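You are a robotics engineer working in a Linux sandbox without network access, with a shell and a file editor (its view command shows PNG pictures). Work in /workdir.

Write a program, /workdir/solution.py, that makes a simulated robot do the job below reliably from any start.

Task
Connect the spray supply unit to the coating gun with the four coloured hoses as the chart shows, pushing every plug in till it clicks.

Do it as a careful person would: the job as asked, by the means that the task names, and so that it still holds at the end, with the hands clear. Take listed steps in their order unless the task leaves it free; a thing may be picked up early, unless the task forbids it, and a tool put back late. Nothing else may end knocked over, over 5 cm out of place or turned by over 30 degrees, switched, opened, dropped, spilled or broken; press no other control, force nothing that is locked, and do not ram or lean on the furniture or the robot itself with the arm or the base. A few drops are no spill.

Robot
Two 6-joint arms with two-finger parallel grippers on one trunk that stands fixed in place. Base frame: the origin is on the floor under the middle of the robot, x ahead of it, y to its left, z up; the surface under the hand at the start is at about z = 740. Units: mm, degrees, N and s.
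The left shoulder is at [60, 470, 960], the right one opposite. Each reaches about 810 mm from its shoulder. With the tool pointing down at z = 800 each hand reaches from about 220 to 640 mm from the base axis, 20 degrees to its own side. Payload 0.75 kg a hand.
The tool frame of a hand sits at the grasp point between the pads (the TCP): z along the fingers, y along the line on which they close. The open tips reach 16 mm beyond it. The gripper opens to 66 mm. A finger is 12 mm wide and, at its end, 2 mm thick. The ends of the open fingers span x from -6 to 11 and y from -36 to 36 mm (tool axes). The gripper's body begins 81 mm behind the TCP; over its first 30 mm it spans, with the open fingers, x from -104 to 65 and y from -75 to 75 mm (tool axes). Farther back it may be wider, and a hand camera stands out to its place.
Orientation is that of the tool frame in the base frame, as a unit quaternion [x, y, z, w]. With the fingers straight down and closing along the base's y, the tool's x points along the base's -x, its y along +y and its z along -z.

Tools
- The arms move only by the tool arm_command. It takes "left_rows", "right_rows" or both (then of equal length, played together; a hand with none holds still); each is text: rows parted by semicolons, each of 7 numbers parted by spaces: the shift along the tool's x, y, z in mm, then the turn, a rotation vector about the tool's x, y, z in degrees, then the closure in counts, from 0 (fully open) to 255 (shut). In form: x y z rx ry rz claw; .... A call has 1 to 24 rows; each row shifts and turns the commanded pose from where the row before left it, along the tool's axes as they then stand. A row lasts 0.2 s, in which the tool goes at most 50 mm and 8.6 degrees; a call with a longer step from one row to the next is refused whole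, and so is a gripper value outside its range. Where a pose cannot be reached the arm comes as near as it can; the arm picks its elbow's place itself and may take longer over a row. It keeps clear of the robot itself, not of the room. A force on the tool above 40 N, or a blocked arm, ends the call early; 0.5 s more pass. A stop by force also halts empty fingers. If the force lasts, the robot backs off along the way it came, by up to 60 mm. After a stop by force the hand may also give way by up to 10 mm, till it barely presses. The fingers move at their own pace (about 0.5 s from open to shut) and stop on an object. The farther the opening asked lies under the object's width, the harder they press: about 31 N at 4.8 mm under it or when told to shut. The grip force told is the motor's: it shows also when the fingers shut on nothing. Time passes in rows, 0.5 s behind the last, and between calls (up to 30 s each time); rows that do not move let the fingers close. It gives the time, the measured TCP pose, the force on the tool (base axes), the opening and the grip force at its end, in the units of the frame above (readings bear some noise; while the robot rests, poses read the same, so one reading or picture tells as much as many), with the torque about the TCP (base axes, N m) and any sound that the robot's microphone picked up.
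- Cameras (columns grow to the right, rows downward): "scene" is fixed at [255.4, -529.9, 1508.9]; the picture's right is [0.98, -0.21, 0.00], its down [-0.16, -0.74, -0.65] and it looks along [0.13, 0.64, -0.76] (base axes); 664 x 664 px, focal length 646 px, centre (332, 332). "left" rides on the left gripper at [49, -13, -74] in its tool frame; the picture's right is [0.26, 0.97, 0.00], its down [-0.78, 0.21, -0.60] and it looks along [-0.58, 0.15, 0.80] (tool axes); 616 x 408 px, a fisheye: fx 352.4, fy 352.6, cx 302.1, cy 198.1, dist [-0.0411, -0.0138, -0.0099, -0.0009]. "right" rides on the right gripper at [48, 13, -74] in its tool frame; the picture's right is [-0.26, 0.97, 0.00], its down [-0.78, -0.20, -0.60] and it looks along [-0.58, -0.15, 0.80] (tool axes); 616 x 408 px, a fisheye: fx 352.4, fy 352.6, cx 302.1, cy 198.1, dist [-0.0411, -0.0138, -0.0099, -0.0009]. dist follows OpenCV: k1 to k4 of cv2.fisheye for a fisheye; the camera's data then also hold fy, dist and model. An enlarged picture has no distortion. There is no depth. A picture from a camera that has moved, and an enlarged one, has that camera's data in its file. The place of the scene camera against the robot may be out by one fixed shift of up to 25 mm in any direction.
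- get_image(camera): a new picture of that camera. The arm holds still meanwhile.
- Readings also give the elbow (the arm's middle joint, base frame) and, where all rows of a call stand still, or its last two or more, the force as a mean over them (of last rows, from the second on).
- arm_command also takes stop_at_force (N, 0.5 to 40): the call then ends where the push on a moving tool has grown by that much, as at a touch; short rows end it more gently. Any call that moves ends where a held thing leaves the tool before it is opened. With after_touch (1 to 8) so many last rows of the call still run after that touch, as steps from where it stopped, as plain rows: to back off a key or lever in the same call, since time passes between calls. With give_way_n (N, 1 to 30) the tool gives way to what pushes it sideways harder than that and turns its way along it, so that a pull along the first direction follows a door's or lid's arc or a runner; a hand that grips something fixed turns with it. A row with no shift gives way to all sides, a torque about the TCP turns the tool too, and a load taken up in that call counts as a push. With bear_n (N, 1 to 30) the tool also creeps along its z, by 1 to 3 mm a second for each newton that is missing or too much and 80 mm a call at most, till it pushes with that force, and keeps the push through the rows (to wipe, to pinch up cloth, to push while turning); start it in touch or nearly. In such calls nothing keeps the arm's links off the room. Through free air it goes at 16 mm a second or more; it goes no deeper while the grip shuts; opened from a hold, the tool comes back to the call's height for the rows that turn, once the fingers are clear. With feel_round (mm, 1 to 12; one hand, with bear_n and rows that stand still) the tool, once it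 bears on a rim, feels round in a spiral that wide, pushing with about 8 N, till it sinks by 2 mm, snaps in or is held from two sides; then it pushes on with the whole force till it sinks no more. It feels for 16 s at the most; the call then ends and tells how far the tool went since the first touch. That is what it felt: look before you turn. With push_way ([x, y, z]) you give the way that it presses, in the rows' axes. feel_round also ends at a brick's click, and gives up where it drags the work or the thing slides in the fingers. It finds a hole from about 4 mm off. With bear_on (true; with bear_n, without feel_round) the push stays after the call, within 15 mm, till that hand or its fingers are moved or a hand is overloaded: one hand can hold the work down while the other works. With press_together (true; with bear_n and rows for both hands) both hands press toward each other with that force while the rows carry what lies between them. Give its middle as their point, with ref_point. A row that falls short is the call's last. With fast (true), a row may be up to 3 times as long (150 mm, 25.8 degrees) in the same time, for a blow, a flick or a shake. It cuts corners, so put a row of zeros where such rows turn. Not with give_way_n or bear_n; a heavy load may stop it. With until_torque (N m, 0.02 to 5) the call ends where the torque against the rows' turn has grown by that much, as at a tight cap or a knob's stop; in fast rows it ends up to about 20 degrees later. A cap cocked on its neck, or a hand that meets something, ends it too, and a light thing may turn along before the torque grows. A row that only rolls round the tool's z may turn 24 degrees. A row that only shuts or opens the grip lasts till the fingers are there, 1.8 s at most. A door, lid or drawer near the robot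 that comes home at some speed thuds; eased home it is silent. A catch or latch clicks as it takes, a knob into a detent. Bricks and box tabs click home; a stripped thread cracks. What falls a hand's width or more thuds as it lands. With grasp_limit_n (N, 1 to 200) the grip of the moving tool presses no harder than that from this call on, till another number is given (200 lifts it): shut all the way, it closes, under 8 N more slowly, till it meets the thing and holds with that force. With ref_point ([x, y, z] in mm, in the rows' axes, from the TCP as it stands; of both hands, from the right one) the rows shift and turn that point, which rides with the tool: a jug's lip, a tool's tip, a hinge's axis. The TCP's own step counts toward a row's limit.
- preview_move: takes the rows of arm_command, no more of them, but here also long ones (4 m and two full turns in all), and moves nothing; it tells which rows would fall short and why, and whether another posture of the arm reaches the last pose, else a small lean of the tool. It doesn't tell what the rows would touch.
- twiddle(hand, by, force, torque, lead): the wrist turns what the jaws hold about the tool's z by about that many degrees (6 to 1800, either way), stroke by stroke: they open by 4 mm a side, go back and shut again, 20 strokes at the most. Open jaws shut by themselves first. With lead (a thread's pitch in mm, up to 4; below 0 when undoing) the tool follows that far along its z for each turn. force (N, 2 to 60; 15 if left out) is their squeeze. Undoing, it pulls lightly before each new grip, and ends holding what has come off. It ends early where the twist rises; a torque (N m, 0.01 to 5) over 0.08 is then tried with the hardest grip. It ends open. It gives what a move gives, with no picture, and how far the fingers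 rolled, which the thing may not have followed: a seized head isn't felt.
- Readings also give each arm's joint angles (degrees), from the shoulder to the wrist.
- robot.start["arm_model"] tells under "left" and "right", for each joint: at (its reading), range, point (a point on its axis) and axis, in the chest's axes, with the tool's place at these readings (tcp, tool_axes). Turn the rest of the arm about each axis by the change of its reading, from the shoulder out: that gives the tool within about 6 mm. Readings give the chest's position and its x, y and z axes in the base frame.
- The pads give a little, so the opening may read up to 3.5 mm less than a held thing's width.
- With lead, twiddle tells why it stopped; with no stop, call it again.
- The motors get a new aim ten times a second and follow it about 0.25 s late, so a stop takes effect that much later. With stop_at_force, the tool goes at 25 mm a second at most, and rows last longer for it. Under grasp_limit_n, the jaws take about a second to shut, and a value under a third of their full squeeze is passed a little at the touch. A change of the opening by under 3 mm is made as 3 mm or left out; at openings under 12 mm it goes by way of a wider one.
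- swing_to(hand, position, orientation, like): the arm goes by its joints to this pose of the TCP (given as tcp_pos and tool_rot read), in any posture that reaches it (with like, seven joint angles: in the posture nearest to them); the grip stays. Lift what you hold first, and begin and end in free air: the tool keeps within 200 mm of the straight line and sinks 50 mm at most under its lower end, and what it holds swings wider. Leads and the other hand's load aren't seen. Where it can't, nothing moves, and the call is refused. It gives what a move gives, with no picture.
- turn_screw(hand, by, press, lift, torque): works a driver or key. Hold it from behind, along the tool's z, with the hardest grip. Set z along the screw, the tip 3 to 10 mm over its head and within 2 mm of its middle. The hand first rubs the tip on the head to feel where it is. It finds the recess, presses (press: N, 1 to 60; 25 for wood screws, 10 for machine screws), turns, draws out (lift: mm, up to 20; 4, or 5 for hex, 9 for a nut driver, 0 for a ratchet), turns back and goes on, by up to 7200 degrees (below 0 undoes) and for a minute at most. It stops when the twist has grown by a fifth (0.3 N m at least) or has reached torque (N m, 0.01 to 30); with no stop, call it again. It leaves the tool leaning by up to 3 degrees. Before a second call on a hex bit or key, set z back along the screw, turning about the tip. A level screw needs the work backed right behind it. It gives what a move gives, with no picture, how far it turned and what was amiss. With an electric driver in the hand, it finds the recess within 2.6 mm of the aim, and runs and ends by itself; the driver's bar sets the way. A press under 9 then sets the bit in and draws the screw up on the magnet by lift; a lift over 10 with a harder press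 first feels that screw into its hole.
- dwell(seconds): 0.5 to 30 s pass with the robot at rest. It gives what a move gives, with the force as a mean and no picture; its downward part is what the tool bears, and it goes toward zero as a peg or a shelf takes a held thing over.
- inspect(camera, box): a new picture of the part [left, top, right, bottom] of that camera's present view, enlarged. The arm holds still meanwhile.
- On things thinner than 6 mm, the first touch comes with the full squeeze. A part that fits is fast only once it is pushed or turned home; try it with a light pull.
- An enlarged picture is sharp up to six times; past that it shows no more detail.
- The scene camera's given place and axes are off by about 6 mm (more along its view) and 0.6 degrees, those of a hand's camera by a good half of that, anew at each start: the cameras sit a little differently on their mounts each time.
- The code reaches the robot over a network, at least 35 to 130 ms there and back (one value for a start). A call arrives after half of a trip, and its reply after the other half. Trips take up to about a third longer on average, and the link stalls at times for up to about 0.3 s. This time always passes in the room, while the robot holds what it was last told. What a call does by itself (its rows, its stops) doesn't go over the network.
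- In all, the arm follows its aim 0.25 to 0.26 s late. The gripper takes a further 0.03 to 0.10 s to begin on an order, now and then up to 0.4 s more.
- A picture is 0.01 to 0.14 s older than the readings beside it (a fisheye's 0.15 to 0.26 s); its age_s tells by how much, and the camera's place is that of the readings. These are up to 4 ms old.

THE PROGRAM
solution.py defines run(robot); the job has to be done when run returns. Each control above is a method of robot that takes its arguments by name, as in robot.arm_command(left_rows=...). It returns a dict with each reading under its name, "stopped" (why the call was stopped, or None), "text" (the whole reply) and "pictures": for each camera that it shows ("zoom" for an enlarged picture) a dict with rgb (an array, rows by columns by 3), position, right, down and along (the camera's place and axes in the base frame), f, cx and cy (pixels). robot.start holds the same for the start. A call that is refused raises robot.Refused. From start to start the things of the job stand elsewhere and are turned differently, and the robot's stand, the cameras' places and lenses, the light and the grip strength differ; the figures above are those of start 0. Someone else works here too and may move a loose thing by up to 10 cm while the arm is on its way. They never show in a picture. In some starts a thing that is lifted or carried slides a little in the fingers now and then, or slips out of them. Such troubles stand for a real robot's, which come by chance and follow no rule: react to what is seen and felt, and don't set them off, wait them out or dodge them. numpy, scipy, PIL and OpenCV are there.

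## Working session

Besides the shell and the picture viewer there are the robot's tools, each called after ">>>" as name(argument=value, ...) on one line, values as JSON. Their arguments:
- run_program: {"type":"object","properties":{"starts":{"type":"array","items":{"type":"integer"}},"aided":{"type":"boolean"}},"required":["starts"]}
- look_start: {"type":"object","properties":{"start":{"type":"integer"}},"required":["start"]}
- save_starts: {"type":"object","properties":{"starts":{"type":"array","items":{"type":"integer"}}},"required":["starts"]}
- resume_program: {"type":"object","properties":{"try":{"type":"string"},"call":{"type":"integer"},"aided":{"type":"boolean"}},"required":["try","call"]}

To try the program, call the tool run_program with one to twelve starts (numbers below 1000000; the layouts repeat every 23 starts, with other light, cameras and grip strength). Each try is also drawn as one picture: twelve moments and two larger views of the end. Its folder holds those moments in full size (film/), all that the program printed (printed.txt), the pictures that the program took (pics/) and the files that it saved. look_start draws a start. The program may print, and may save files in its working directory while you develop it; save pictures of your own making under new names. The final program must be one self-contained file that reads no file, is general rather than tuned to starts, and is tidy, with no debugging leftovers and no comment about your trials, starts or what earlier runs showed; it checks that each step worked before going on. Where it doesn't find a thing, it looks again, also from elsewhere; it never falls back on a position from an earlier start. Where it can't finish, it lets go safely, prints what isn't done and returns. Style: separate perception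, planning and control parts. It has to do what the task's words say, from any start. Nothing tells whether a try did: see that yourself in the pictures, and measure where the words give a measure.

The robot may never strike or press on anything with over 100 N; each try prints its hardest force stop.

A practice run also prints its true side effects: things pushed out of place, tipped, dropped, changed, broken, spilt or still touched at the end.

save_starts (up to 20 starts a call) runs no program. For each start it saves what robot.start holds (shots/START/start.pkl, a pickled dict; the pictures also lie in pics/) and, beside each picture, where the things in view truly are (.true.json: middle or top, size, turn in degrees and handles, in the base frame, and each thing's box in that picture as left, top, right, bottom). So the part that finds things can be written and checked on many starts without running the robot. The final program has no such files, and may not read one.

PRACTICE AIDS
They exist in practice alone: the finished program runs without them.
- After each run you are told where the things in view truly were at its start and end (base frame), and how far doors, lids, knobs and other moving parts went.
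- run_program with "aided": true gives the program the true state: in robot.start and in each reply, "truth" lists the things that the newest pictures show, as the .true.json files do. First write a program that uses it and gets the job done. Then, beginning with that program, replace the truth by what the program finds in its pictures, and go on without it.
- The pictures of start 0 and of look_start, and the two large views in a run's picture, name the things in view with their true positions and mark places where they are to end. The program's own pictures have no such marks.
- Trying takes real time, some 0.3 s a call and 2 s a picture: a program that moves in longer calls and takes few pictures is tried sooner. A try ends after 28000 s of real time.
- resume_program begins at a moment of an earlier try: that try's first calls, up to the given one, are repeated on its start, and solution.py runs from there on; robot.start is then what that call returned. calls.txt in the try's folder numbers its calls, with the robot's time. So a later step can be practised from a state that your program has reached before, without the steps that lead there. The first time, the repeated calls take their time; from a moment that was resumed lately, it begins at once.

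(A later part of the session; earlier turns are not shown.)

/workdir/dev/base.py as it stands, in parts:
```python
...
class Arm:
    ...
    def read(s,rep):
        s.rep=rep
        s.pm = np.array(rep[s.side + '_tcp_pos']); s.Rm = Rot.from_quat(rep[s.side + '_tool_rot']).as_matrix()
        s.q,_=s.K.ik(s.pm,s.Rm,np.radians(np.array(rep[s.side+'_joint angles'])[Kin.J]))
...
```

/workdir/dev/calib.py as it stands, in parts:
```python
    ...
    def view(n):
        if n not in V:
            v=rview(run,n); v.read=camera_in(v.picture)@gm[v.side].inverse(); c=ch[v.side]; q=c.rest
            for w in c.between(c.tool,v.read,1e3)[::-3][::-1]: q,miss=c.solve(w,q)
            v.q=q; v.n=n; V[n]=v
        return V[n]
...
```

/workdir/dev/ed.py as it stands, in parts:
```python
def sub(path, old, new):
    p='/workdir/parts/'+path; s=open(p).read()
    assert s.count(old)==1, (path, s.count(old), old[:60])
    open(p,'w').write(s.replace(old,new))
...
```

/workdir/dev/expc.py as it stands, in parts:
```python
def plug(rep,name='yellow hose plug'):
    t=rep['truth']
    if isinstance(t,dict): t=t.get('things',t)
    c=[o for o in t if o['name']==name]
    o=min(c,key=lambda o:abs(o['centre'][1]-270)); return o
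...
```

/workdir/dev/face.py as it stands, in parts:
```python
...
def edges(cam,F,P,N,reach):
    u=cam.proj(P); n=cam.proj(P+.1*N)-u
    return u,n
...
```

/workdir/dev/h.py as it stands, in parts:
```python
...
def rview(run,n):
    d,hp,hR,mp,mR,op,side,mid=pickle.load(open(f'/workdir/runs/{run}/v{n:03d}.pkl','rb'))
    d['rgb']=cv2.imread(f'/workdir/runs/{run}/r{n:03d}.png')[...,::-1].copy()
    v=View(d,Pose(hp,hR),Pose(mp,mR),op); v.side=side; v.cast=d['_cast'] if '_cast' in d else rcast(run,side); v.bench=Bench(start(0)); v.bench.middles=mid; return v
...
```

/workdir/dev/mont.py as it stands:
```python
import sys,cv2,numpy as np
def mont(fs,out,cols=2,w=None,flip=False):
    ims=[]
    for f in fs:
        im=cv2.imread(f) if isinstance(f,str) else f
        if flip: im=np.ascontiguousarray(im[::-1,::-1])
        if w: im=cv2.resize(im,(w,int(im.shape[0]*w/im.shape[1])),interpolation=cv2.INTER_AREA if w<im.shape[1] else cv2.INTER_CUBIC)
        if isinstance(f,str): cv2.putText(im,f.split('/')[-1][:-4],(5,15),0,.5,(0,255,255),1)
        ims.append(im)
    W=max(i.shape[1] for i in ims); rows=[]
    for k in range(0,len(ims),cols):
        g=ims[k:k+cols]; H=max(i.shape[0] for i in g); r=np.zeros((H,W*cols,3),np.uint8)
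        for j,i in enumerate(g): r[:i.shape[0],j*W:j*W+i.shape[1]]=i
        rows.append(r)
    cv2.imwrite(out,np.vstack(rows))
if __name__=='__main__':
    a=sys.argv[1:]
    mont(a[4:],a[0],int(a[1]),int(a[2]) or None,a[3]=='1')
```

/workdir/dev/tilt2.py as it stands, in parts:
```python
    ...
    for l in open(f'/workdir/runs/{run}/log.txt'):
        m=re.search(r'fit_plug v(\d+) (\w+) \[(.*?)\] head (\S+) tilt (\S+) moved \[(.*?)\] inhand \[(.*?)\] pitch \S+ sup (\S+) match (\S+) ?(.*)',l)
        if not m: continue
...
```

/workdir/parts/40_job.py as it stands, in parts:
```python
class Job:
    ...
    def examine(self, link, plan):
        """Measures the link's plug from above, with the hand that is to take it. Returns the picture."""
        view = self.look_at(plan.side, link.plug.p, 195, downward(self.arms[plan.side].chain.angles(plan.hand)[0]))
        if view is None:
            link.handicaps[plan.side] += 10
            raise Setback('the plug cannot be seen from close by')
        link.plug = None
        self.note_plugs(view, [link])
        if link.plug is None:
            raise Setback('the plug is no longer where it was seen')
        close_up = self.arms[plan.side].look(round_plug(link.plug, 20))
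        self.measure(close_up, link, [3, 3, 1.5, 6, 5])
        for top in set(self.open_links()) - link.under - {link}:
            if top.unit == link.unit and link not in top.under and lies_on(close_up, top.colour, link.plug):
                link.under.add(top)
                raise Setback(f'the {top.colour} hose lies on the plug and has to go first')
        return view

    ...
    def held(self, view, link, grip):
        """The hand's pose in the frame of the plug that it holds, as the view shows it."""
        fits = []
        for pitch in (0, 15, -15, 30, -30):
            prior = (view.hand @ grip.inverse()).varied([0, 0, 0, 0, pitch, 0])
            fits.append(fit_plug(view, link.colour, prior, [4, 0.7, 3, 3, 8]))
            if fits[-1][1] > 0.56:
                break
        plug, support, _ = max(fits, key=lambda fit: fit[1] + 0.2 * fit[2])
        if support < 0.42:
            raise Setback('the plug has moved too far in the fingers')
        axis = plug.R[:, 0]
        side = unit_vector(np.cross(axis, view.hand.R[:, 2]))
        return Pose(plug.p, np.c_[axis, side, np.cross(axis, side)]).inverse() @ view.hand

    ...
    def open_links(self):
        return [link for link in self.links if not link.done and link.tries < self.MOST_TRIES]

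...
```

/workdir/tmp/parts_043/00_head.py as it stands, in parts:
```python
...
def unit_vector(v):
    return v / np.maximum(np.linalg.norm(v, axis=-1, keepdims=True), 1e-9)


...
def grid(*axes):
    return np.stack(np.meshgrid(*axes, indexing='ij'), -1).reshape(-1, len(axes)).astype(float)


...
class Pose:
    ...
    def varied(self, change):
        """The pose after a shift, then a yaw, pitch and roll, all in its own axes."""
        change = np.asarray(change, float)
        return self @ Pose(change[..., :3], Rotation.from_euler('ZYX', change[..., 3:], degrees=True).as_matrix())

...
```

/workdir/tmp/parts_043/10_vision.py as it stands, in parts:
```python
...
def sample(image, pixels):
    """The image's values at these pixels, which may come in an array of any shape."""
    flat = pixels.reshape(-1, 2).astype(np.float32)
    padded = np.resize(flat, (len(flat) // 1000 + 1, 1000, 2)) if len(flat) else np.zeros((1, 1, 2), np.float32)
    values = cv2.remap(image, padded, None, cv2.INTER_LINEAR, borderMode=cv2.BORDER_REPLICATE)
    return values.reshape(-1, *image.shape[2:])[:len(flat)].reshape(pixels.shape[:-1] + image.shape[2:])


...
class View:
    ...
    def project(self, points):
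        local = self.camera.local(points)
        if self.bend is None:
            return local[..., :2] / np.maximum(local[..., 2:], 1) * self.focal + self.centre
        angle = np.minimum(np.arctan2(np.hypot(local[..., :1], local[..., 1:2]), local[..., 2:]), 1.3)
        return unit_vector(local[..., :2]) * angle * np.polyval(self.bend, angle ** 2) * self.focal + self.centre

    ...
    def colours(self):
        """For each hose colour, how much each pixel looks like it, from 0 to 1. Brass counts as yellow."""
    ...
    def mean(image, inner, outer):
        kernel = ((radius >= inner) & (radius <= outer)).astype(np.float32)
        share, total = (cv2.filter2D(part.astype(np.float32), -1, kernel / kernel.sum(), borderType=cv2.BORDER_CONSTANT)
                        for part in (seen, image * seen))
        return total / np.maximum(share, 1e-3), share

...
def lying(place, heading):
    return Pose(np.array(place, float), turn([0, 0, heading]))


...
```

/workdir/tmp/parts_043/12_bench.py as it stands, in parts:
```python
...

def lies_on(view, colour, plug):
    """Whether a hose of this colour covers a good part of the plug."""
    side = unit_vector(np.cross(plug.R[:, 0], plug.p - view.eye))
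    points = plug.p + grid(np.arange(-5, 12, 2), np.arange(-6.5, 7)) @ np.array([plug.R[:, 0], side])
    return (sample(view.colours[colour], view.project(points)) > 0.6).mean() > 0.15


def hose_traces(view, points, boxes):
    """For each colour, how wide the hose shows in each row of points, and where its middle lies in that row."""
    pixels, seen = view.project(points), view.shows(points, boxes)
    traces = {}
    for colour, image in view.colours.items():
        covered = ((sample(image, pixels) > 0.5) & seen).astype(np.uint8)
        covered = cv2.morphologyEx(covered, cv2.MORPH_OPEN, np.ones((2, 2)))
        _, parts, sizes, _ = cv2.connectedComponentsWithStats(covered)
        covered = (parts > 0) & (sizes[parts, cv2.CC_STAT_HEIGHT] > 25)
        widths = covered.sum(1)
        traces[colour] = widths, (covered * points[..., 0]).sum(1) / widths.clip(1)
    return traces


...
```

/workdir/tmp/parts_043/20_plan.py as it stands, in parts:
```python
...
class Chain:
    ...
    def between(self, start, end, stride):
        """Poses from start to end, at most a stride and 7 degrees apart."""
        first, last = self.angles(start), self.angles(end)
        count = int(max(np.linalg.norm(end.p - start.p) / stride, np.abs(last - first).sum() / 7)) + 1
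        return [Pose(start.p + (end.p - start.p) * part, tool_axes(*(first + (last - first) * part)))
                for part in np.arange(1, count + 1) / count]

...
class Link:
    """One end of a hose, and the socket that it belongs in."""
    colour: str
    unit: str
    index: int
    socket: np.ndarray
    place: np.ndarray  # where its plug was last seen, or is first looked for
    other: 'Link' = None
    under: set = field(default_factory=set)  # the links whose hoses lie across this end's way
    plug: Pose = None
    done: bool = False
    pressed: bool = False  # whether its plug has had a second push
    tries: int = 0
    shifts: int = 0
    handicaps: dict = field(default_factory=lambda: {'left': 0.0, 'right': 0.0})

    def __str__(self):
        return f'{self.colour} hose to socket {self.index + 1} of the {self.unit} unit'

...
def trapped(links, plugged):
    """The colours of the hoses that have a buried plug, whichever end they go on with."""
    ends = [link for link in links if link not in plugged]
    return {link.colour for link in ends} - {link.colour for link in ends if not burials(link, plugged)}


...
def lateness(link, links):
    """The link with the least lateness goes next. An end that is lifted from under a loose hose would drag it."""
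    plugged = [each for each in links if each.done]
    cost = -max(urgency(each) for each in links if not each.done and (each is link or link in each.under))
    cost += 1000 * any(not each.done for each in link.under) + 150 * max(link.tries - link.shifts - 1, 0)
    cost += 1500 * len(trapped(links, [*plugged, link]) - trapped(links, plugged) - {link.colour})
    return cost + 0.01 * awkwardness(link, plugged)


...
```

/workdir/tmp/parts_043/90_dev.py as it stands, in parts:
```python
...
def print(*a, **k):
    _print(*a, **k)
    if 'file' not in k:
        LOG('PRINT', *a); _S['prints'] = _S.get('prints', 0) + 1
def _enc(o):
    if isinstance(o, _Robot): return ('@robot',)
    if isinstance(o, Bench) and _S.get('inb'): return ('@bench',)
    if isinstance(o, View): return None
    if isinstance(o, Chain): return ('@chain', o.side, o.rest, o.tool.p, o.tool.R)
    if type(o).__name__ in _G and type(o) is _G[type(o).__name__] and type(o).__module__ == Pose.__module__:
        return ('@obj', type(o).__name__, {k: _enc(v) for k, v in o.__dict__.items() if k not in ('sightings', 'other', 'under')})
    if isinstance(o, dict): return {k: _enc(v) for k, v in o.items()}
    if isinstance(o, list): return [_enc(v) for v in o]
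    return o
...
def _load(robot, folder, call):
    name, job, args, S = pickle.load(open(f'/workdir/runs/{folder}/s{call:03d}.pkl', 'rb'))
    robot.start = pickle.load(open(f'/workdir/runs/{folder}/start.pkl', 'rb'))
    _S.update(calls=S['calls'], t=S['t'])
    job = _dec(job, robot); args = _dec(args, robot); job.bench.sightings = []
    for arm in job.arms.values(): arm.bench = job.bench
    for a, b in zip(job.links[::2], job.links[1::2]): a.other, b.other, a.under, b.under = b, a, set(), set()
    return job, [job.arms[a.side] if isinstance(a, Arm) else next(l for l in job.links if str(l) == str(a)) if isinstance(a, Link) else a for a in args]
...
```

View /workdir/tmp/m.png

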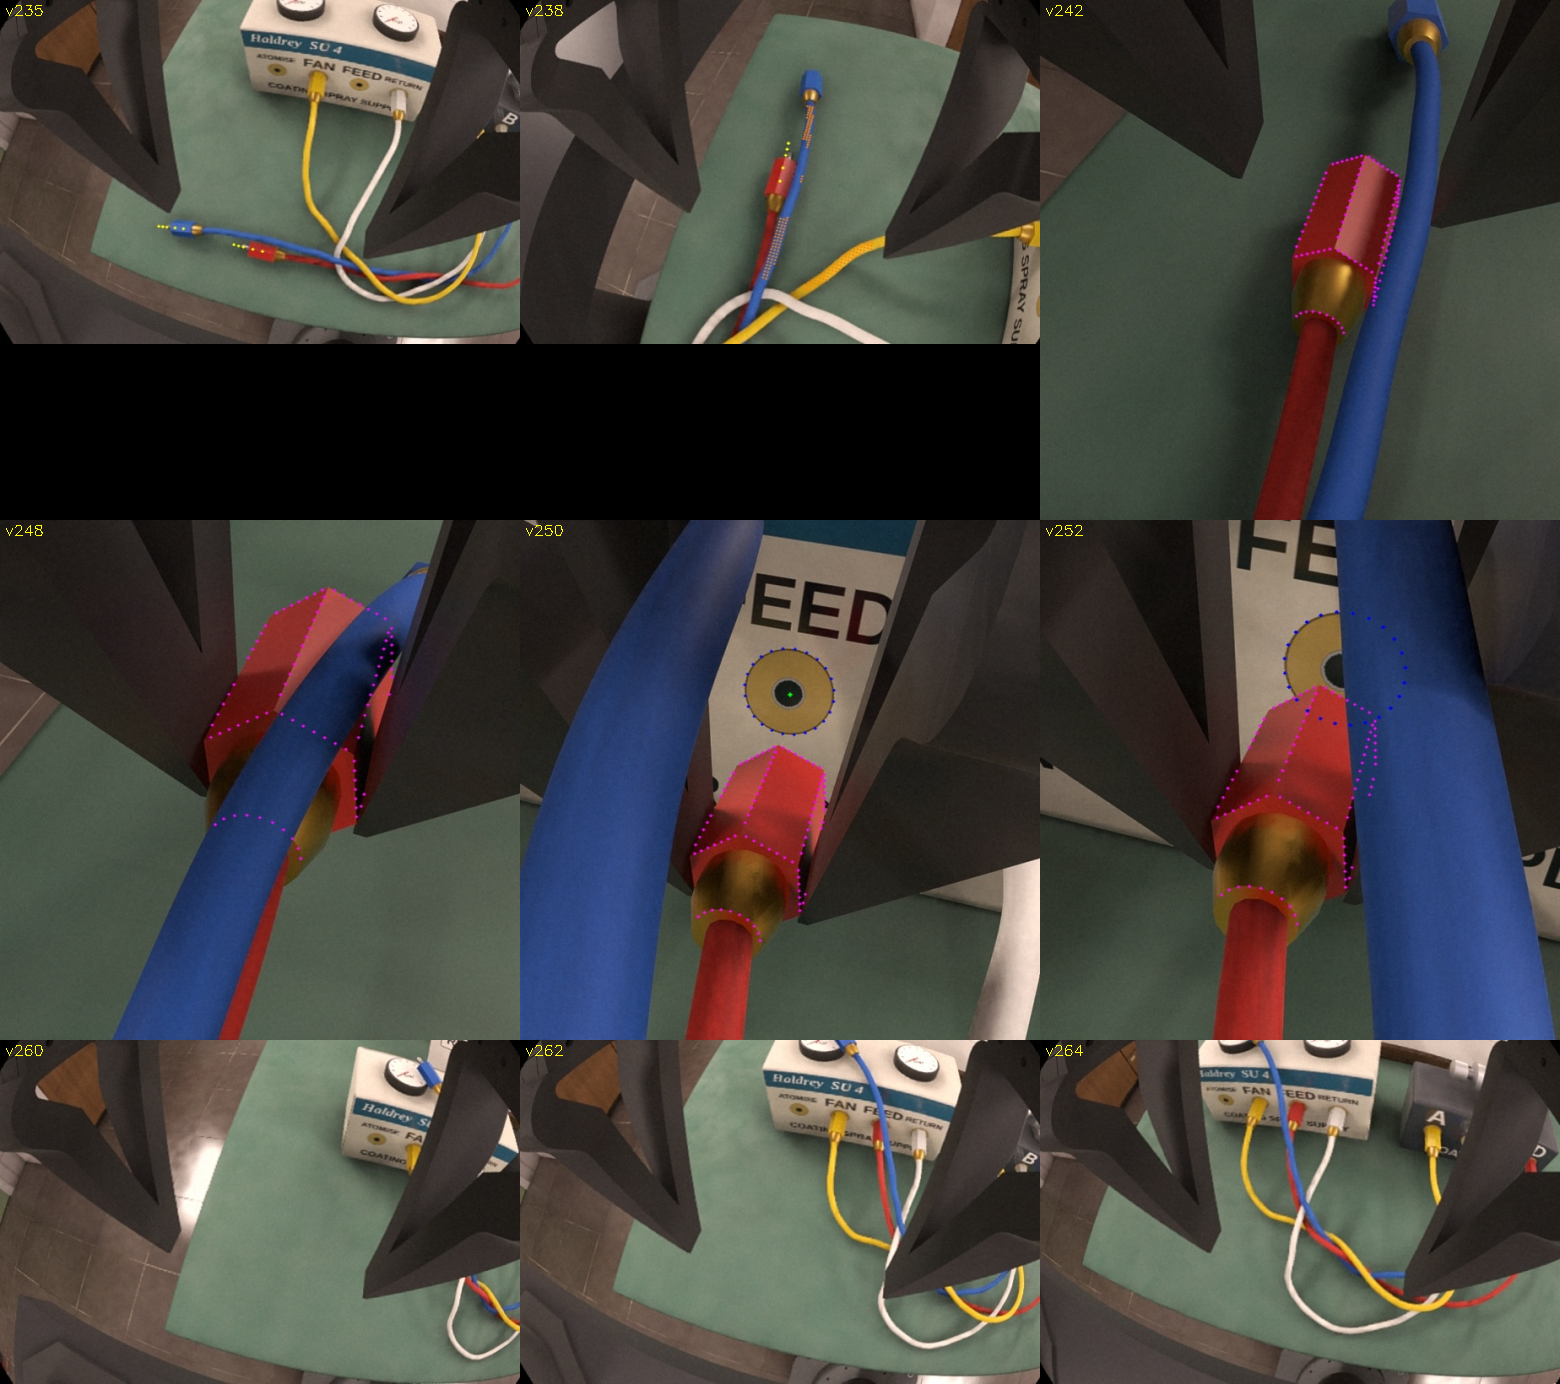

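```bash
cd /workdir/dev && cat h.py fp.py | head -70; ls ../runs | grep -c .; ls ../runs | cut -c1-3 | sort | uniq -c | tail -12; df -h /workdir | tail -1
```

```text
"""dev helpers: load the parts as one namespace"""
import sys,glob,pickle,json,time
sys.path.insert(0,'/workdir/dev')
for _f in sorted(glob.glob('/workdir/parts/[0-8]*.py')): exec(compile(open(_f).read(),_f,'exec'),globals())
from mont import mont
np.set_printoptions(suppress=True,precision=2,linewidth=220)
def rpose(rep,side): return Pose(np.array(rep[side+'_tcp_pos'],float),Rotation.from_quat(rep[side+'_tool_rot']).as_matrix())
def campose(d): return Pose(np.array(d['position'],float),Rotation.from_matrix(np.array([d['right'],d['down'],d['along']]).T).as_matrix())
def start(s): return pickle.load(open(f'/workdir/shots/{s}/start.pkl','rb'))
def sview(st,side):
    h=rpose(st,side); d=st['pictures'][side]; return View(d,h,h.inverse()@campose(d),st[side+'_opening'])
def dots(im,uv,col=(255,0,255),r=1.3):
    for u in np.reshape(uv,(-1,2)):
        if np.abs(u).max()<5000: cv2.circle(im,(int(round(u[0]*16)),int(round(u[1]*16))),int(r*16),col,-1,cv2.LINE_AA,4)
    return im
def bgr(v): return v.picture['rgb'][...,::-1].copy()
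def rview(run,n):
    d,hp,hR,mp,mR,op,side,mid=pickle.load(open(f'/workdir/runs/{run}/v{n:03d}.pkl','rb'))
    d['rgb']=cv2.imread(f'/workdir/runs/{run}/r{n:03d}.png')[...,::-1].copy()
    v=View(d,Pose(hp,hR),Pose(mp,mR),op); v.side=side; v.cast=d['_cast'] if '_cast' in d else rcast(run,side); v.bench=Bench(start(0)); v.bench.middles=mid; return v
import functools
@functools.cache
def rcast(run,side): return colour_cast(sview(pickle.load(open(f'/workdir/runs/{run}/start.pkl','rb')),side))
from h import *
import os
runs=sys.argv[1:]
for run in runs:
  for f in sorted(glob.glob(f'/workdir/runs/{run}/v*.pkl')):
    n=int(f[-7:-4]); d=pickle.load(open(f,'rb'))
    if d[0].get('model')!='fisheye' or len(d[7])<2 or not d[0].get('_truth') or n<30: continue
    v=rview(run,n); t=d[0]['_truth']; t=t.get('things',t) if isinstance(t,dict) else t
    face=min(x for x,_ in d[7].values())
    for c in ('blue','red','yellow','white'):
        T=[o for o in t if o['name']==c+' hose plug']
        for p,m in find_plugs(v,c,v.bench.boxes(),lambda pl: np.abs(pl[:,0]-face+120)<190):
            o=min(T,key=lambda o:np.linalg.norm(np.array(o['centre'])-p.p),default=None)
            e=np.linalg.norm(np.array(o['centre'])-p.p) if o else 999
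            dh=(p.heading-o['yaw']-90+180)%360-180 if o else 0
            print(run,n,c,'dip' if p.tilt<-15 else 'flat','%.2f err %.0f dh %.0f z %.0f'%(m,e,dh,o['centre'][2] if o else 0),p.p.round(0),flush=True)
175
      1 032
     12 033
     12 034
      1 035
     12 036
      1 037
     12 038
      1 039
     12 040
      1 041
     12 042
     12 043
/dev/vda        252G   15G   68G  18% /
```

```bash
cd /workdir/dev && cat > ride.py <<'EOF'
"""other hoses on a held plug, and against a lying one"""
from h import *
import os
def plugof(v,line):
    m=re.search(r'fit_plug v(\d+) (\w+) \[(.*?)\] head (\S+) tilt (\S+)',line)
    return m.group(2), lying(np.array(m.group(3).split(),float),float(m.group(4))).varied([0,0,0,0,-float(m.group(5)),0])
def share(v,c,plug,xs,ys):
    side=unit_vector(np.cross(plug.R[:,0],plug.p-v.eye))
    pts=plug.p+grid(xs,ys)@np.array([plug.R[:,0],side])
    return (sample(v.colours[c],v.project(pts))>0.6).mean()
for run in sys.argv[1:]:
    L=open(f'../runs/{run}/log.txt').read().split('\n')
    state=None; done=set(); cur=None
    for k,l in enumerate(L):
        if 'CONNECT' in l: state='ex'; cur=l.split('CONNECT ')[1]; seen=set()
        if ' grip 0 ' in l: state='held'
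        if 'fit_plug' in l and state in('ex','held'):
            n=int(re.search(r'fit_plug v(\d+)',l).group(1))
            same=[x for x in L if f'fit_plug v{n} ' in x]
            l=max(same,key=lambda x: float(re.search(r'sup (\S+)',x).group(1)))
            v=rview(run,n); c,plug=plugof(v,l)
            out={}
            for o in v.colours:
                if o==c: continue
                if state=='held': out[o]=(share(v,o,plug,np.arange(1,12,2),np.arange(-6.5,7)),)
                else: out[o]=(share(v,o,plug,np.arange(-5,12,2),np.arange(-6.5,7)),max(share(v,o,plug,np.arange(-7,8,2),s*np.arange(7,12.1)) for s in(1,-1)))
            print(run,state,n,cur.replace(' hose to socket','').replace(' of the','').replace(' unit','').replace(' ','_'),' '.join(o+':'+'/'.join('%.2f'%x for x in s) for o,s in out.items() if max(s)>0.03),flush=True)
            state=None
EOF
R=$(ls ../runs | grep -E '^0(36|38|40|42|43)'); A=$(echo $R | cut -d' ' -f1-30); B=$(echo $R | cut -d' ' -f31-)
(python ride.py $A > ../tmp/ride1.txt 2>&1 &); time python ride.py $B > ../tmp/ride2.txt 2>&1; sleep 10; cat ../tmp/ride[12].txt > ../tmp/ride.txt; grep -c ' held ' ../tmp/ride.txt; grep -c ' ex ' ../tmp/ride.txt; grep ':' ../tmp/ride.txt
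```

```text
497
580
036_start100 ex 142 blue_1_supply_1_PRESHIFT white:0.00/0.08
036_start101 ex 186 red_3_supply_1_ blue:0.00/0.56
036_start108 ex 170 yellow_2_supply_2_ white:0.00/0.08
036_start112 ex 170 red_3_supply_1_ blue:0.00/0.19
036_start115 ex 108 yellow_2_supply_2_ white:0.00/0.06
036_start115 ex 139 white_2_gun_1_ blue:0.00/0.33
036_start115 ex 307 blue_1_supply_1_ white:0.00/0.06
036_start118 held 141 yellow_1_gun_2_ white:0.32
036_start79 ex 47 yellow_2_supply_1_ white:0.00/0.44
036_start90 ex 132 white_2_gun_1_ red:0.00/0.15
038_start1012 ex 150 white_2_gun_1_ blue:0.00/0.31
038_start1021 ex 191 red_3_supply_1_ blue:0.00/0.56
038_start1022 ex 45 yellow_2_supply_1_ white:0.00/0.44
038_start1022 ex 93 white_2_gun_1_ red:0.00/0.77
038_start1023 held 290 blue_1_supply_1_ yellow:0.05
040_start1012 ex 140 white_2_gun_1_ blue:0.00/0.35
040_start1026 ex 168 red_4_gun_1_ blue:0.00/0.79
040_start1029 ex 76 white_2_gun_1_ blue:0.00/0.04
040_start1031 ex 252 red_3_supply_1_ blue:0.20/0.67
040_start1031 held 261 red_3_supply_1_ blue:0.54
040_start1031 ex 317 red_3_supply_2_ blue:0.00/0.67
040_start1031 held 353 blue_1_supply_1_ yellow:0.46
040_start1033 ex 131 white_2_gun_1_ red:0.00/0.15
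042_start1031 ex 237 red_3_supply_1_ blue:0.12/0.81
042_start1031 held 246 red_3_supply_1_ blue:0.54
042_start1035 ex 131 white_2_gun_1_ blue:0.00/0.21
042_start1039 ex 184 white_2_gun_1_ red:0.02/0.12
042_start1039 ex 202 white_2_gun_2_ yellow:0.13/0.00
042_start1039 held 219 white_2_gun_2_ yellow:0.04
042_start1043 ex 217 white_4_supply_1_ blue:0.00/0.08
042_start1044 ex 99 yellow_2_supply_2_ white:0.00/0.06
042_start1044 ex 183 red_3_supply_1_ blue:0.00/0.54
042_start1045 ex 45 yellow_2_supply_1_ white:0.00/0.44
042_start1045 ex 94 white_2_gun_1_ red:0.00/0.62
043_start1049 ex 175 red_4_gun_1_ blue:0.00/0.77
043_start1054 ex 239 red_3_supply_1_ blue:0.01/1.00
043_start1054 held 248 red_3_supply_1_ blue:0.55
043_start1056 ex 140 white_2_gun_1_ red:0.00/0.12
043_start1056 ex 250 red_3_supply_1_ white:0.00/0.04
043_start1056 held 260 red_3_supply_1_ yellow:0.05
043_start1056 ex 354 yellow_1_gun_2_ white:0.00/0.08
real	0m47.056s
user	0m38.746s
sys	0m7.311s
```

```bash
cd /workdir/runs && python ../dev/mont.py ../tmp/m.png 4 390 0 036_start118/v141.jpg 040_start1031/v353.jpg 042_start1031/v237.jpg 042_start1031/v246.jpg 043_start1054/v239.jpg 043_start1049/v175.jpg 040_start1026/v168.jpg 038_start1022/v093.jpg 036_start101/v186.jpg 036_start079/v047.jpg 2>/dev/null || python ../dev/mont.py ../tmp/m.png 4 390 0 036_start118/v141.jpg 040_start1031/v353.jpg 042_start1031/v237.jpg 042_start1031/v246.jpg 043_start1054/v239.jpg 043_start1049/v175.jpg 040_start1026/v168.jpg 038_start1022/v093.jpg 036_start101/v186.jpg 036_start79/v047.jpg 042_start1039/v202.jpg 040_start1012/v140.jpg; grep -n "CONNECT\|PRINT\|crossings \[(" 042_start1031/log.txt | cut -c1-150
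```

```text
89: 83.2 #44   crossings [('red', 'blue', np.float64(98.08527319965191))]
95: 92.5 #47   crossings [('red', 'blue', np.float64(89.08527319965191)), ('blue', 'red', np.float64(149.0852731996519))]
98: 95.8 #49   crossings [('blue', 'red', np.float64(150.0852731996519)), ('blue', 'white', np.float64(275.0852731996519))]
101: 98.3 #51   crossings [('blue', 'white', np.float64(275.0852731996519))]
102: 98.3 #51 CONNECT yellow hose to socket 1 of the gun unit 1 PRESHIFT
122:128.6 #70 CONNECT yellow hose to socket 2 of the supply unit 1 
154:171.6 #99 CONNECT yellow hose to socket 1 of the gun unit 2 
197:229.4 #134 CONNECT white hose to socket 2 of the gun unit 1 
223:260.4 #157 CONNECT blue hose to socket 3 of the gun unit 1 
253:294.0 #182 CONNECT red hose to socket 4 of the gun unit 1 
279:325.2 #205 CONNECT white hose to socket 4 of the supply unit 1 
313:362.4 #233 CONNECT red hose to socket 3 of the supply unit 1 
355:399.5 #259 CONNECT blue hose to socket 1 of the supply unit 1 
```

View /workdir/tmp/m.png

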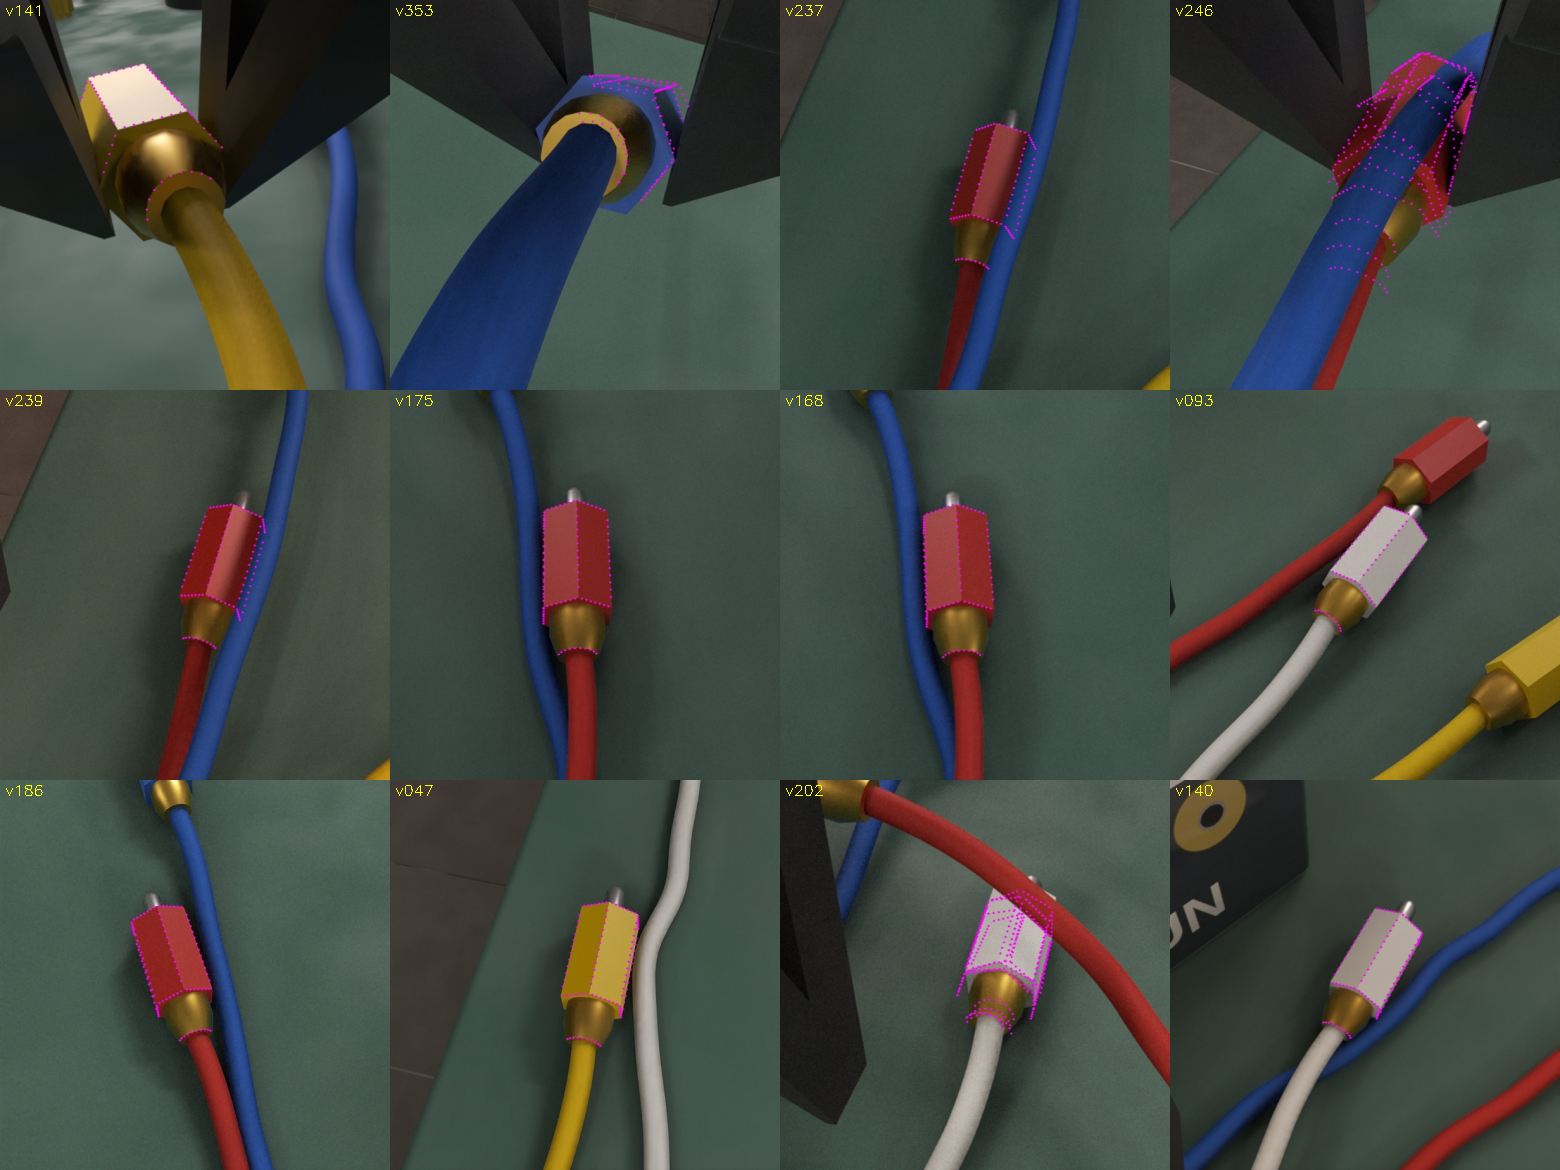

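```bash
cd /workdir/dev && cat > ride2.py <<'EOF'
import sys
sys.argv=sys.argv[:1]
exec(open('ride.py').read())
for row in open('../tmp/ride.txt'):
    w=row.split()
    if w[1]!='ex' or len(w)<5: continue
    run,n=w[0],int(w[2]); L=open(f'../runs/{run}/log.txt').read().split('\n')
    l=max([x for x in L if f'fit_plug v{n} ' in x],key=lambda x: float(re.search(r'sup (\S+)',x).group(1)))
    v=rview(run,n); c,plug=plugof(v,l); o=w[4].split(':')[0]
    s=[[share(v,o,plug,np.arange(-8,11,1.),[sd*y]) for y in (4,5,6,6.5,7,7.5,8,9)] for sd in(1,-1)]
    print(run,n,w[3],o,np.array(max(s,key=sum)).round(2),re.search(r'sup (\S+)',l).group(1))
EOF
python ride2.py
```

```text
036_start100 142 blue_1_supply_1_PRESHIFT white [0. 0. 0. 0. 0. 0. 0. 0.] 0.74
036_start101 186 red_3_supply_1_ blue [0.   0.   0.   0.   0.   0.   0.   0.32] 0.73
036_start108 170 yellow_2_supply_2_ white [0.   0.   0.   0.   0.   0.   0.   0.11] 0.68
036_start112 170 red_3_supply_1_ blue [0. 0. 0. 0. 0. 0. 0. 0.] 0.76
036_start115 108 yellow_2_supply_2_ white [0. 0. 0. 0. 0. 0. 0. 0.] 0.86
036_start115 139 white_2_gun_1_ blue [0.   0.   0.   0.   0.   0.   0.   0.05] 0.83
036_start115 307 blue_1_supply_1_ white [0. 0. 0. 0. 0. 0. 0. 0.] 0.78
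036_start79 47 yellow_2_supply_1_ white [0. 0. 0. 0. 0. 0. 0. 0.] 0.82
036_start90 132 white_2_gun_1_ red [0. 0. 0. 0. 0. 0. 0. 0.] 0.83
038_start1012 150 white_2_gun_1_ blue [0.   0.   0.   0.   0.   0.   0.   0.05] 0.70
038_start1021 191 red_3_supply_1_ blue [0.   0.   0.   0.   0.   0.   0.   0.32] 0.74
038_start1022 45 yellow_2_supply_1_ white [0. 0. 0. 0. 0. 0. 0. 0.] 0.81
038_start1022 93 white_2_gun_1_ red [0.   0.   0.   0.   0.   0.   0.74 1.  ] 0.80
040_start1012 140 white_2_gun_1_ blue [0.   0.   0.   0.   0.   0.   0.   0.05] 0.68
040_start1026 168 red_4_gun_1_ blue [0.   0.   0.   0.   0.   0.   0.79 1.  ] 0.74
040_start1029 76 white_2_gun_1_ blue [0.   0.   0.   0.   0.   0.   0.   0.11] 0.76
040_start1031 252 red_3_supply_1_ blue [0. 1. 1. 1. 1. 1. 1. 1.] 0.41
040_start1031 317 red_3_supply_2_ blue [0. 0. 0. 0. 0. 0. 0. 1.] 0.68
040_start1033 131 white_2_gun_1_ red [0. 0. 0. 0. 0. 0. 0. 0.] 0.81
042_start1031 237 red_3_supply_1_ blue [0.   0.32 1.   1.   1.   1.   1.   1.  ] 0.54
042_start1035 131 white_2_gun_1_ blue [0. 0. 0. 0. 0. 0. 0. 0.] 0.70
042_start1039 184 white_2_gun_1_ red [0.   0.   0.05 0.05 0.11 0.11 0.16 0.21] 0.49
042_start1039 202 white_2_gun_2_ yellow [0.26 0.21 0.   0.   0.   0.   0.   0.  ] 0.45
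042_start1043 217 white_4_supply_1_ blue [0. 0. 0. 0. 0. 0. 0. 0.] 0.68
042_start1044 99 yellow_2_supply_2_ white [0. 0. 0. 0. 0. 0. 0. 0.] 0.85
042_start1044 183 red_3_supply_1_ blue [0.   0.   0.   0.   0.   0.   0.   0.26] 0.67
042_start1045 45 yellow_2_supply_1_ white [0. 0. 0. 0. 0. 0. 0. 0.] 0.82
042_start1045 94 white_2_gun_1_ red [0.   0.   0.   0.   0.   0.   0.   0.79] 0.87
043_start1049 175 red_4_gun_1_ blue [0.   0.   0.   0.   0.   0.   0.58 1.  ] 0.88
043_start1054 239 red_3_supply_1_ blue [0.   0.   0.   0.26 1.   1.   1.   1.  ] 0.56
043_start1056 140 white_2_gun_1_ red [0. 0. 0. 0. 0. 0. 0. 0.] 0.82
043_start1056 250 red_3_supply_1_ white [0.   0.   0.   0.   0.   0.   0.16 0.  ] 0.85
043_start1056 354 yellow_1_gun_2_ white [0.   0.   0.   0.   0.   0.   0.   0.11] 0.81
```

```bash
cd /workdir/dev && python - <<'EOF'
from ed import *
between('../parts/11_chart.py','def lies_on(','def hose_traces(', '''def lies_on(view, colour, plug):
    """Whether a hose of this colour covers a part of the plug, across it or along one of its edges."""
    side = unit_vector(np.cross(plug.R[:, 0], plug.p - view.eye))
    lines = grid(np.linspace(-7.3, 7.3, 9), np.arange(-5, 12)).reshape(9, -1, 2) @ np.array([side, plug.R[:, 0]])
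    return (sample(view.colours[colour], view.project(plug.p + lines)) > 0.6).mean(1).max() > 0.33


''')
sub('../parts/40_job.py', """        for top in set(self.open_links()) - link.under - {link}:
            if top.unit == link.unit and link not in top.under and lies_on(close_up, top.colour, link.plug):
                link.under.add(top)
""", """        for top in set(self.open_links()) - link.pinned_by - {link}:
            if top.unit == link.unit and lies_on(close_up, top.colour, link.plug):
                link.pinned_by.add(top)
""")
sub('../parts/20_plan.py', """    plug: Pose = None
    done""", """    pinned_by: set = field(default_factory=set)  # those whose hoses lie on its plug
    plug: Pose = None
    done""")
sub('../parts/20_plan.py', """    cost += 1500 * len(trapped(""", """    cost += 3500 * any(not each.done for each in link.pinned_by)
    cost += 1500 * len(trapped(""")
sub('../parts/90_dev.py', "'other', 'under')", "'other', 'under', 'pinned_by')")
sub('../parts/90_dev.py', "a.other, b.other, a.under, b.under = b, a, set(), set()", "a.other, b.other, a.under, b.under, a.pinned_by, b.pinned_by = b, a, set(), set(), set(), set()")
EOF
cat ed.py; grep -n -A8 "^def lies_on" ../parts/11_chart.py; grep -n -B1 -A3 "^def hose_traces" ../parts/11_chart.py
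cat > ride3.py <<'EOF'
import sys
sys.argv=sys.argv[:1]
exec(open('ride.py').read())
for row in open('../tmp/ride.txt'):
    w=row.split()
    if w[1]!='ex': continue
    run,n=w[0],int(w[2]); L=open(f'../runs/{run}/log.txt').read().split('\n')
    l=max([x for x in L if f'fit_plug v{n} ' in x],key=lambda x: float(re.search(r'sup (\S+)',x).group(1)))
    v=rview(run,n); c,plug=plugof(v,l)
    for o in v.colours:
        if o!=c and lies_on(v,o,plug): print(run,n,w[3],o)
EOF
python ride3.py; cd ..; grep -n "CONNECT\|PRINT\|stand_out\|pop\|thud\|plan " runs/043_start1056/log.txt | cut -c1-170
```

```text
def sub(path, old, new):
    p='/workdir/parts/'+path; s=open(p).read()
    assert s.count(old)==1, (path, s.count(old), old[:60])
    open(p,'w').write(s.replace(old,new))
def between(path, start, end, new):
    p='/workdir/parts/'+path; s=open(p).read()
    assert s.count(start)==1, (path, s.count(start), start[:60])
    a=s.index(start); b=s.index(end,a+len(start)) if end else len(s)
    open(p,'w').write(s[:a]+new+s[b:])
040_start1031 252 red_3_supply_1_ blue
93: 85.1 #49 CONNECT yellow hose to socket 2 of the supply unit 1 
94: 85.1 #50   plan left Grasp(skew=0, pitch=22, roll=0, along=-3, opening=28) cost 0.0 True 0
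98: 89.9 #54   plan left Grasp(skew=0, pitch=22, roll=0, along=-3, opening=28) cost 0.0 True 0
121:118.3 #73 CONNECT yellow hose to socket 1 of the gun unit 1 
125:125.1 #77   plan right Grasp(skew=0, pitch=30, roll=0, along=-3, opening=28) cost 1.8 True 0
129:130.2 #81   plan right Grasp(skew=0, pitch=30, roll=0, along=-3, opening=28) cost 1.8 True 61
165:184.2 #111 CONNECT blue hose to socket 3 of the gun unit 1 
166:184.2 #112   plan right Grasp(skew=0, pitch=22, roll=0, along=-3, opening=28) cost 1.0 True 0
170:190.1 #116   plan right Grasp(skew=0, pitch=22, roll=0, along=-3, opening=28) cost 1.0 True 48
193:220.2 #136 CONNECT white hose to socket 2 of the gun unit 1 
194:220.2 #137   plan right Grasp(skew=10, pitch=22, roll=10, along=-3, opening=28) cost 4.5 True 0
198:223.9 #141   plan right Grasp(skew=0, pitch=15, roll=10, along=-7, opening=22) cost 7.2 True 149
218:249.1 #161 PRINT white hose to socket 2 of the gun unit: the plug lies badly in the fingers
219:249.1 #161 CONNECT white hose to socket 2 of the gun unit 2 
222:253.6 #164   plan right Grasp(skew=0, pitch=22, roll=0, along=-3, opening=28) cost 0.8 True 0
226:259.7 #168   plan right Grasp(skew=0, pitch=22, roll=0, along=-3, opening=28) cost 0.8 True 121
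251:289.1 #188 CONNECT white hose to socket 4 of the supply unit 1 
255:295.9 #192   plan left Grasp(skew=0, pitch=22, roll=0, along=-3, opening=28) cost 0.0 True 0
259:300.4 #196   plan left Grasp(skew=0, pitch=22, roll=0, along=-3, opening=28) cost 0.1 True 0
289:335.5 #220 CONNECT red hose to socket 4 of the gun unit 1 
290:335.5 #221   plan right Grasp(skew=0, pitch=22, roll=0, along=-3, opening=28) cost 0.0 True 0
294:341.0 #225   plan right Grasp(skew=0, pitch=22, roll=0, along=-3, opening=28) cost 0.0 True 0
317:365.7 #243 CONNECT red hose to socket 3 of the supply unit 1 
321:372.7 #247   plan left Grasp(skew=-10, pitch=30, roll=0, along=-3, opening=28) cost 1.7 True 0
325:376.8 #251   plan left Grasp(skew=0, pitch=38, roll=0, along=-7, opening=28) cost 1.6 True 162
351:410.8 #273 CONNECT blue hose to socket 1 of the supply unit 1 
352:410.8 #274   plan left Grasp(skew=0, pitch=0, roll=-15, along=0, opening=26) cost 1.9 False 0
356:414.6 #278   plan left Grasp(skew=0, pitch=0, roll=-15, along=0, opening=26) cost 1.4 False 4
371:439.9 #294 CONNECT blue hose to socket 1 of the supply unit 2 
372:439.9 #295   plan left Grasp(skew=0, pitch=22, roll=0, along=-3, opening=28) cost 0.0 True 0
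376:442.0 #299   plan left Grasp(skew=0, pitch=22, roll=0, along=-3, opening=28) cost 0.0 True 0
402:468.6 #320   stand_out blue 2.9
406:468.6 #321   stand_out yellow 3.1
410:468.6 #322   stand_out red 2.0
414:468.6 #323   stand_out white 2.2
419:475.2 #326   stand_out blue -0.9
423:475.2 #327   stand_out yellow 1.6
427:475.2 #328   stand_out red -1.7
431:475.2 #329   stand_out white -0.6
436:480.1 #332   stand_out blue 0.0
440:480.1 #333   stand_out yellow 2.4
444:480.1 #334   stand_out red nan
448:480.1 #335   stand_out white 0.3
454:492.2 #339   stand_out blue 2.3
458:492.2 #340   stand_out yellow nan
462:492.2 #341   stand_out red 1.2
466:492.2 #342   stand_out white 1.5
471:497.2 #345   stand_out blue 1.5
475:497.2 #346   stand_out yellow 3.5
479:497.2 #347   stand_out red 0.8
483:497.2 #348   stand_out white 1.7
484:497.2 #348 PRINT yellow hose to socket 1 of the gun unit: the plug is no longer home
485:497.2 #348 CONNECT yellow hose to socket 1 of the gun unit 2 
489:502.8 #350   plan left Grasp(skew=0, pitch=38, roll=0, along=-3, opening=28) cost 1.8 True 0
494:513.8 #355   plan left Grasp(skew=0, pitch=38, roll=0, along=-3, opening=28) cost 1.7 True 49
512:531.0 #368   stand_out blue 2.0
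516:531.0 #369   stand_out yellow 2.7
520:531.0 #370   stand_out red 1.4
524:531.0 #371   stand_out white 1.7
529:537.4 #374   stand_out blue -0.4
533:537.4 #375   stand_out yellow -0.1
537:537.4 #376   stand_out red -1.3
541:537.4 #377   stand_out white -0.7Traceback (most recent call last):
  File "<stdin>", line 2, in <module>
  File "/workdir/dev/ed.py", line 7, in between
    assert s.count(start)==1, (path, s.count(start), start[:60])
           ^^^^^^^^^^^^^^^^^
AssertionError: ('../parts/11_chart.py', 0, 'def lies_on(')
```

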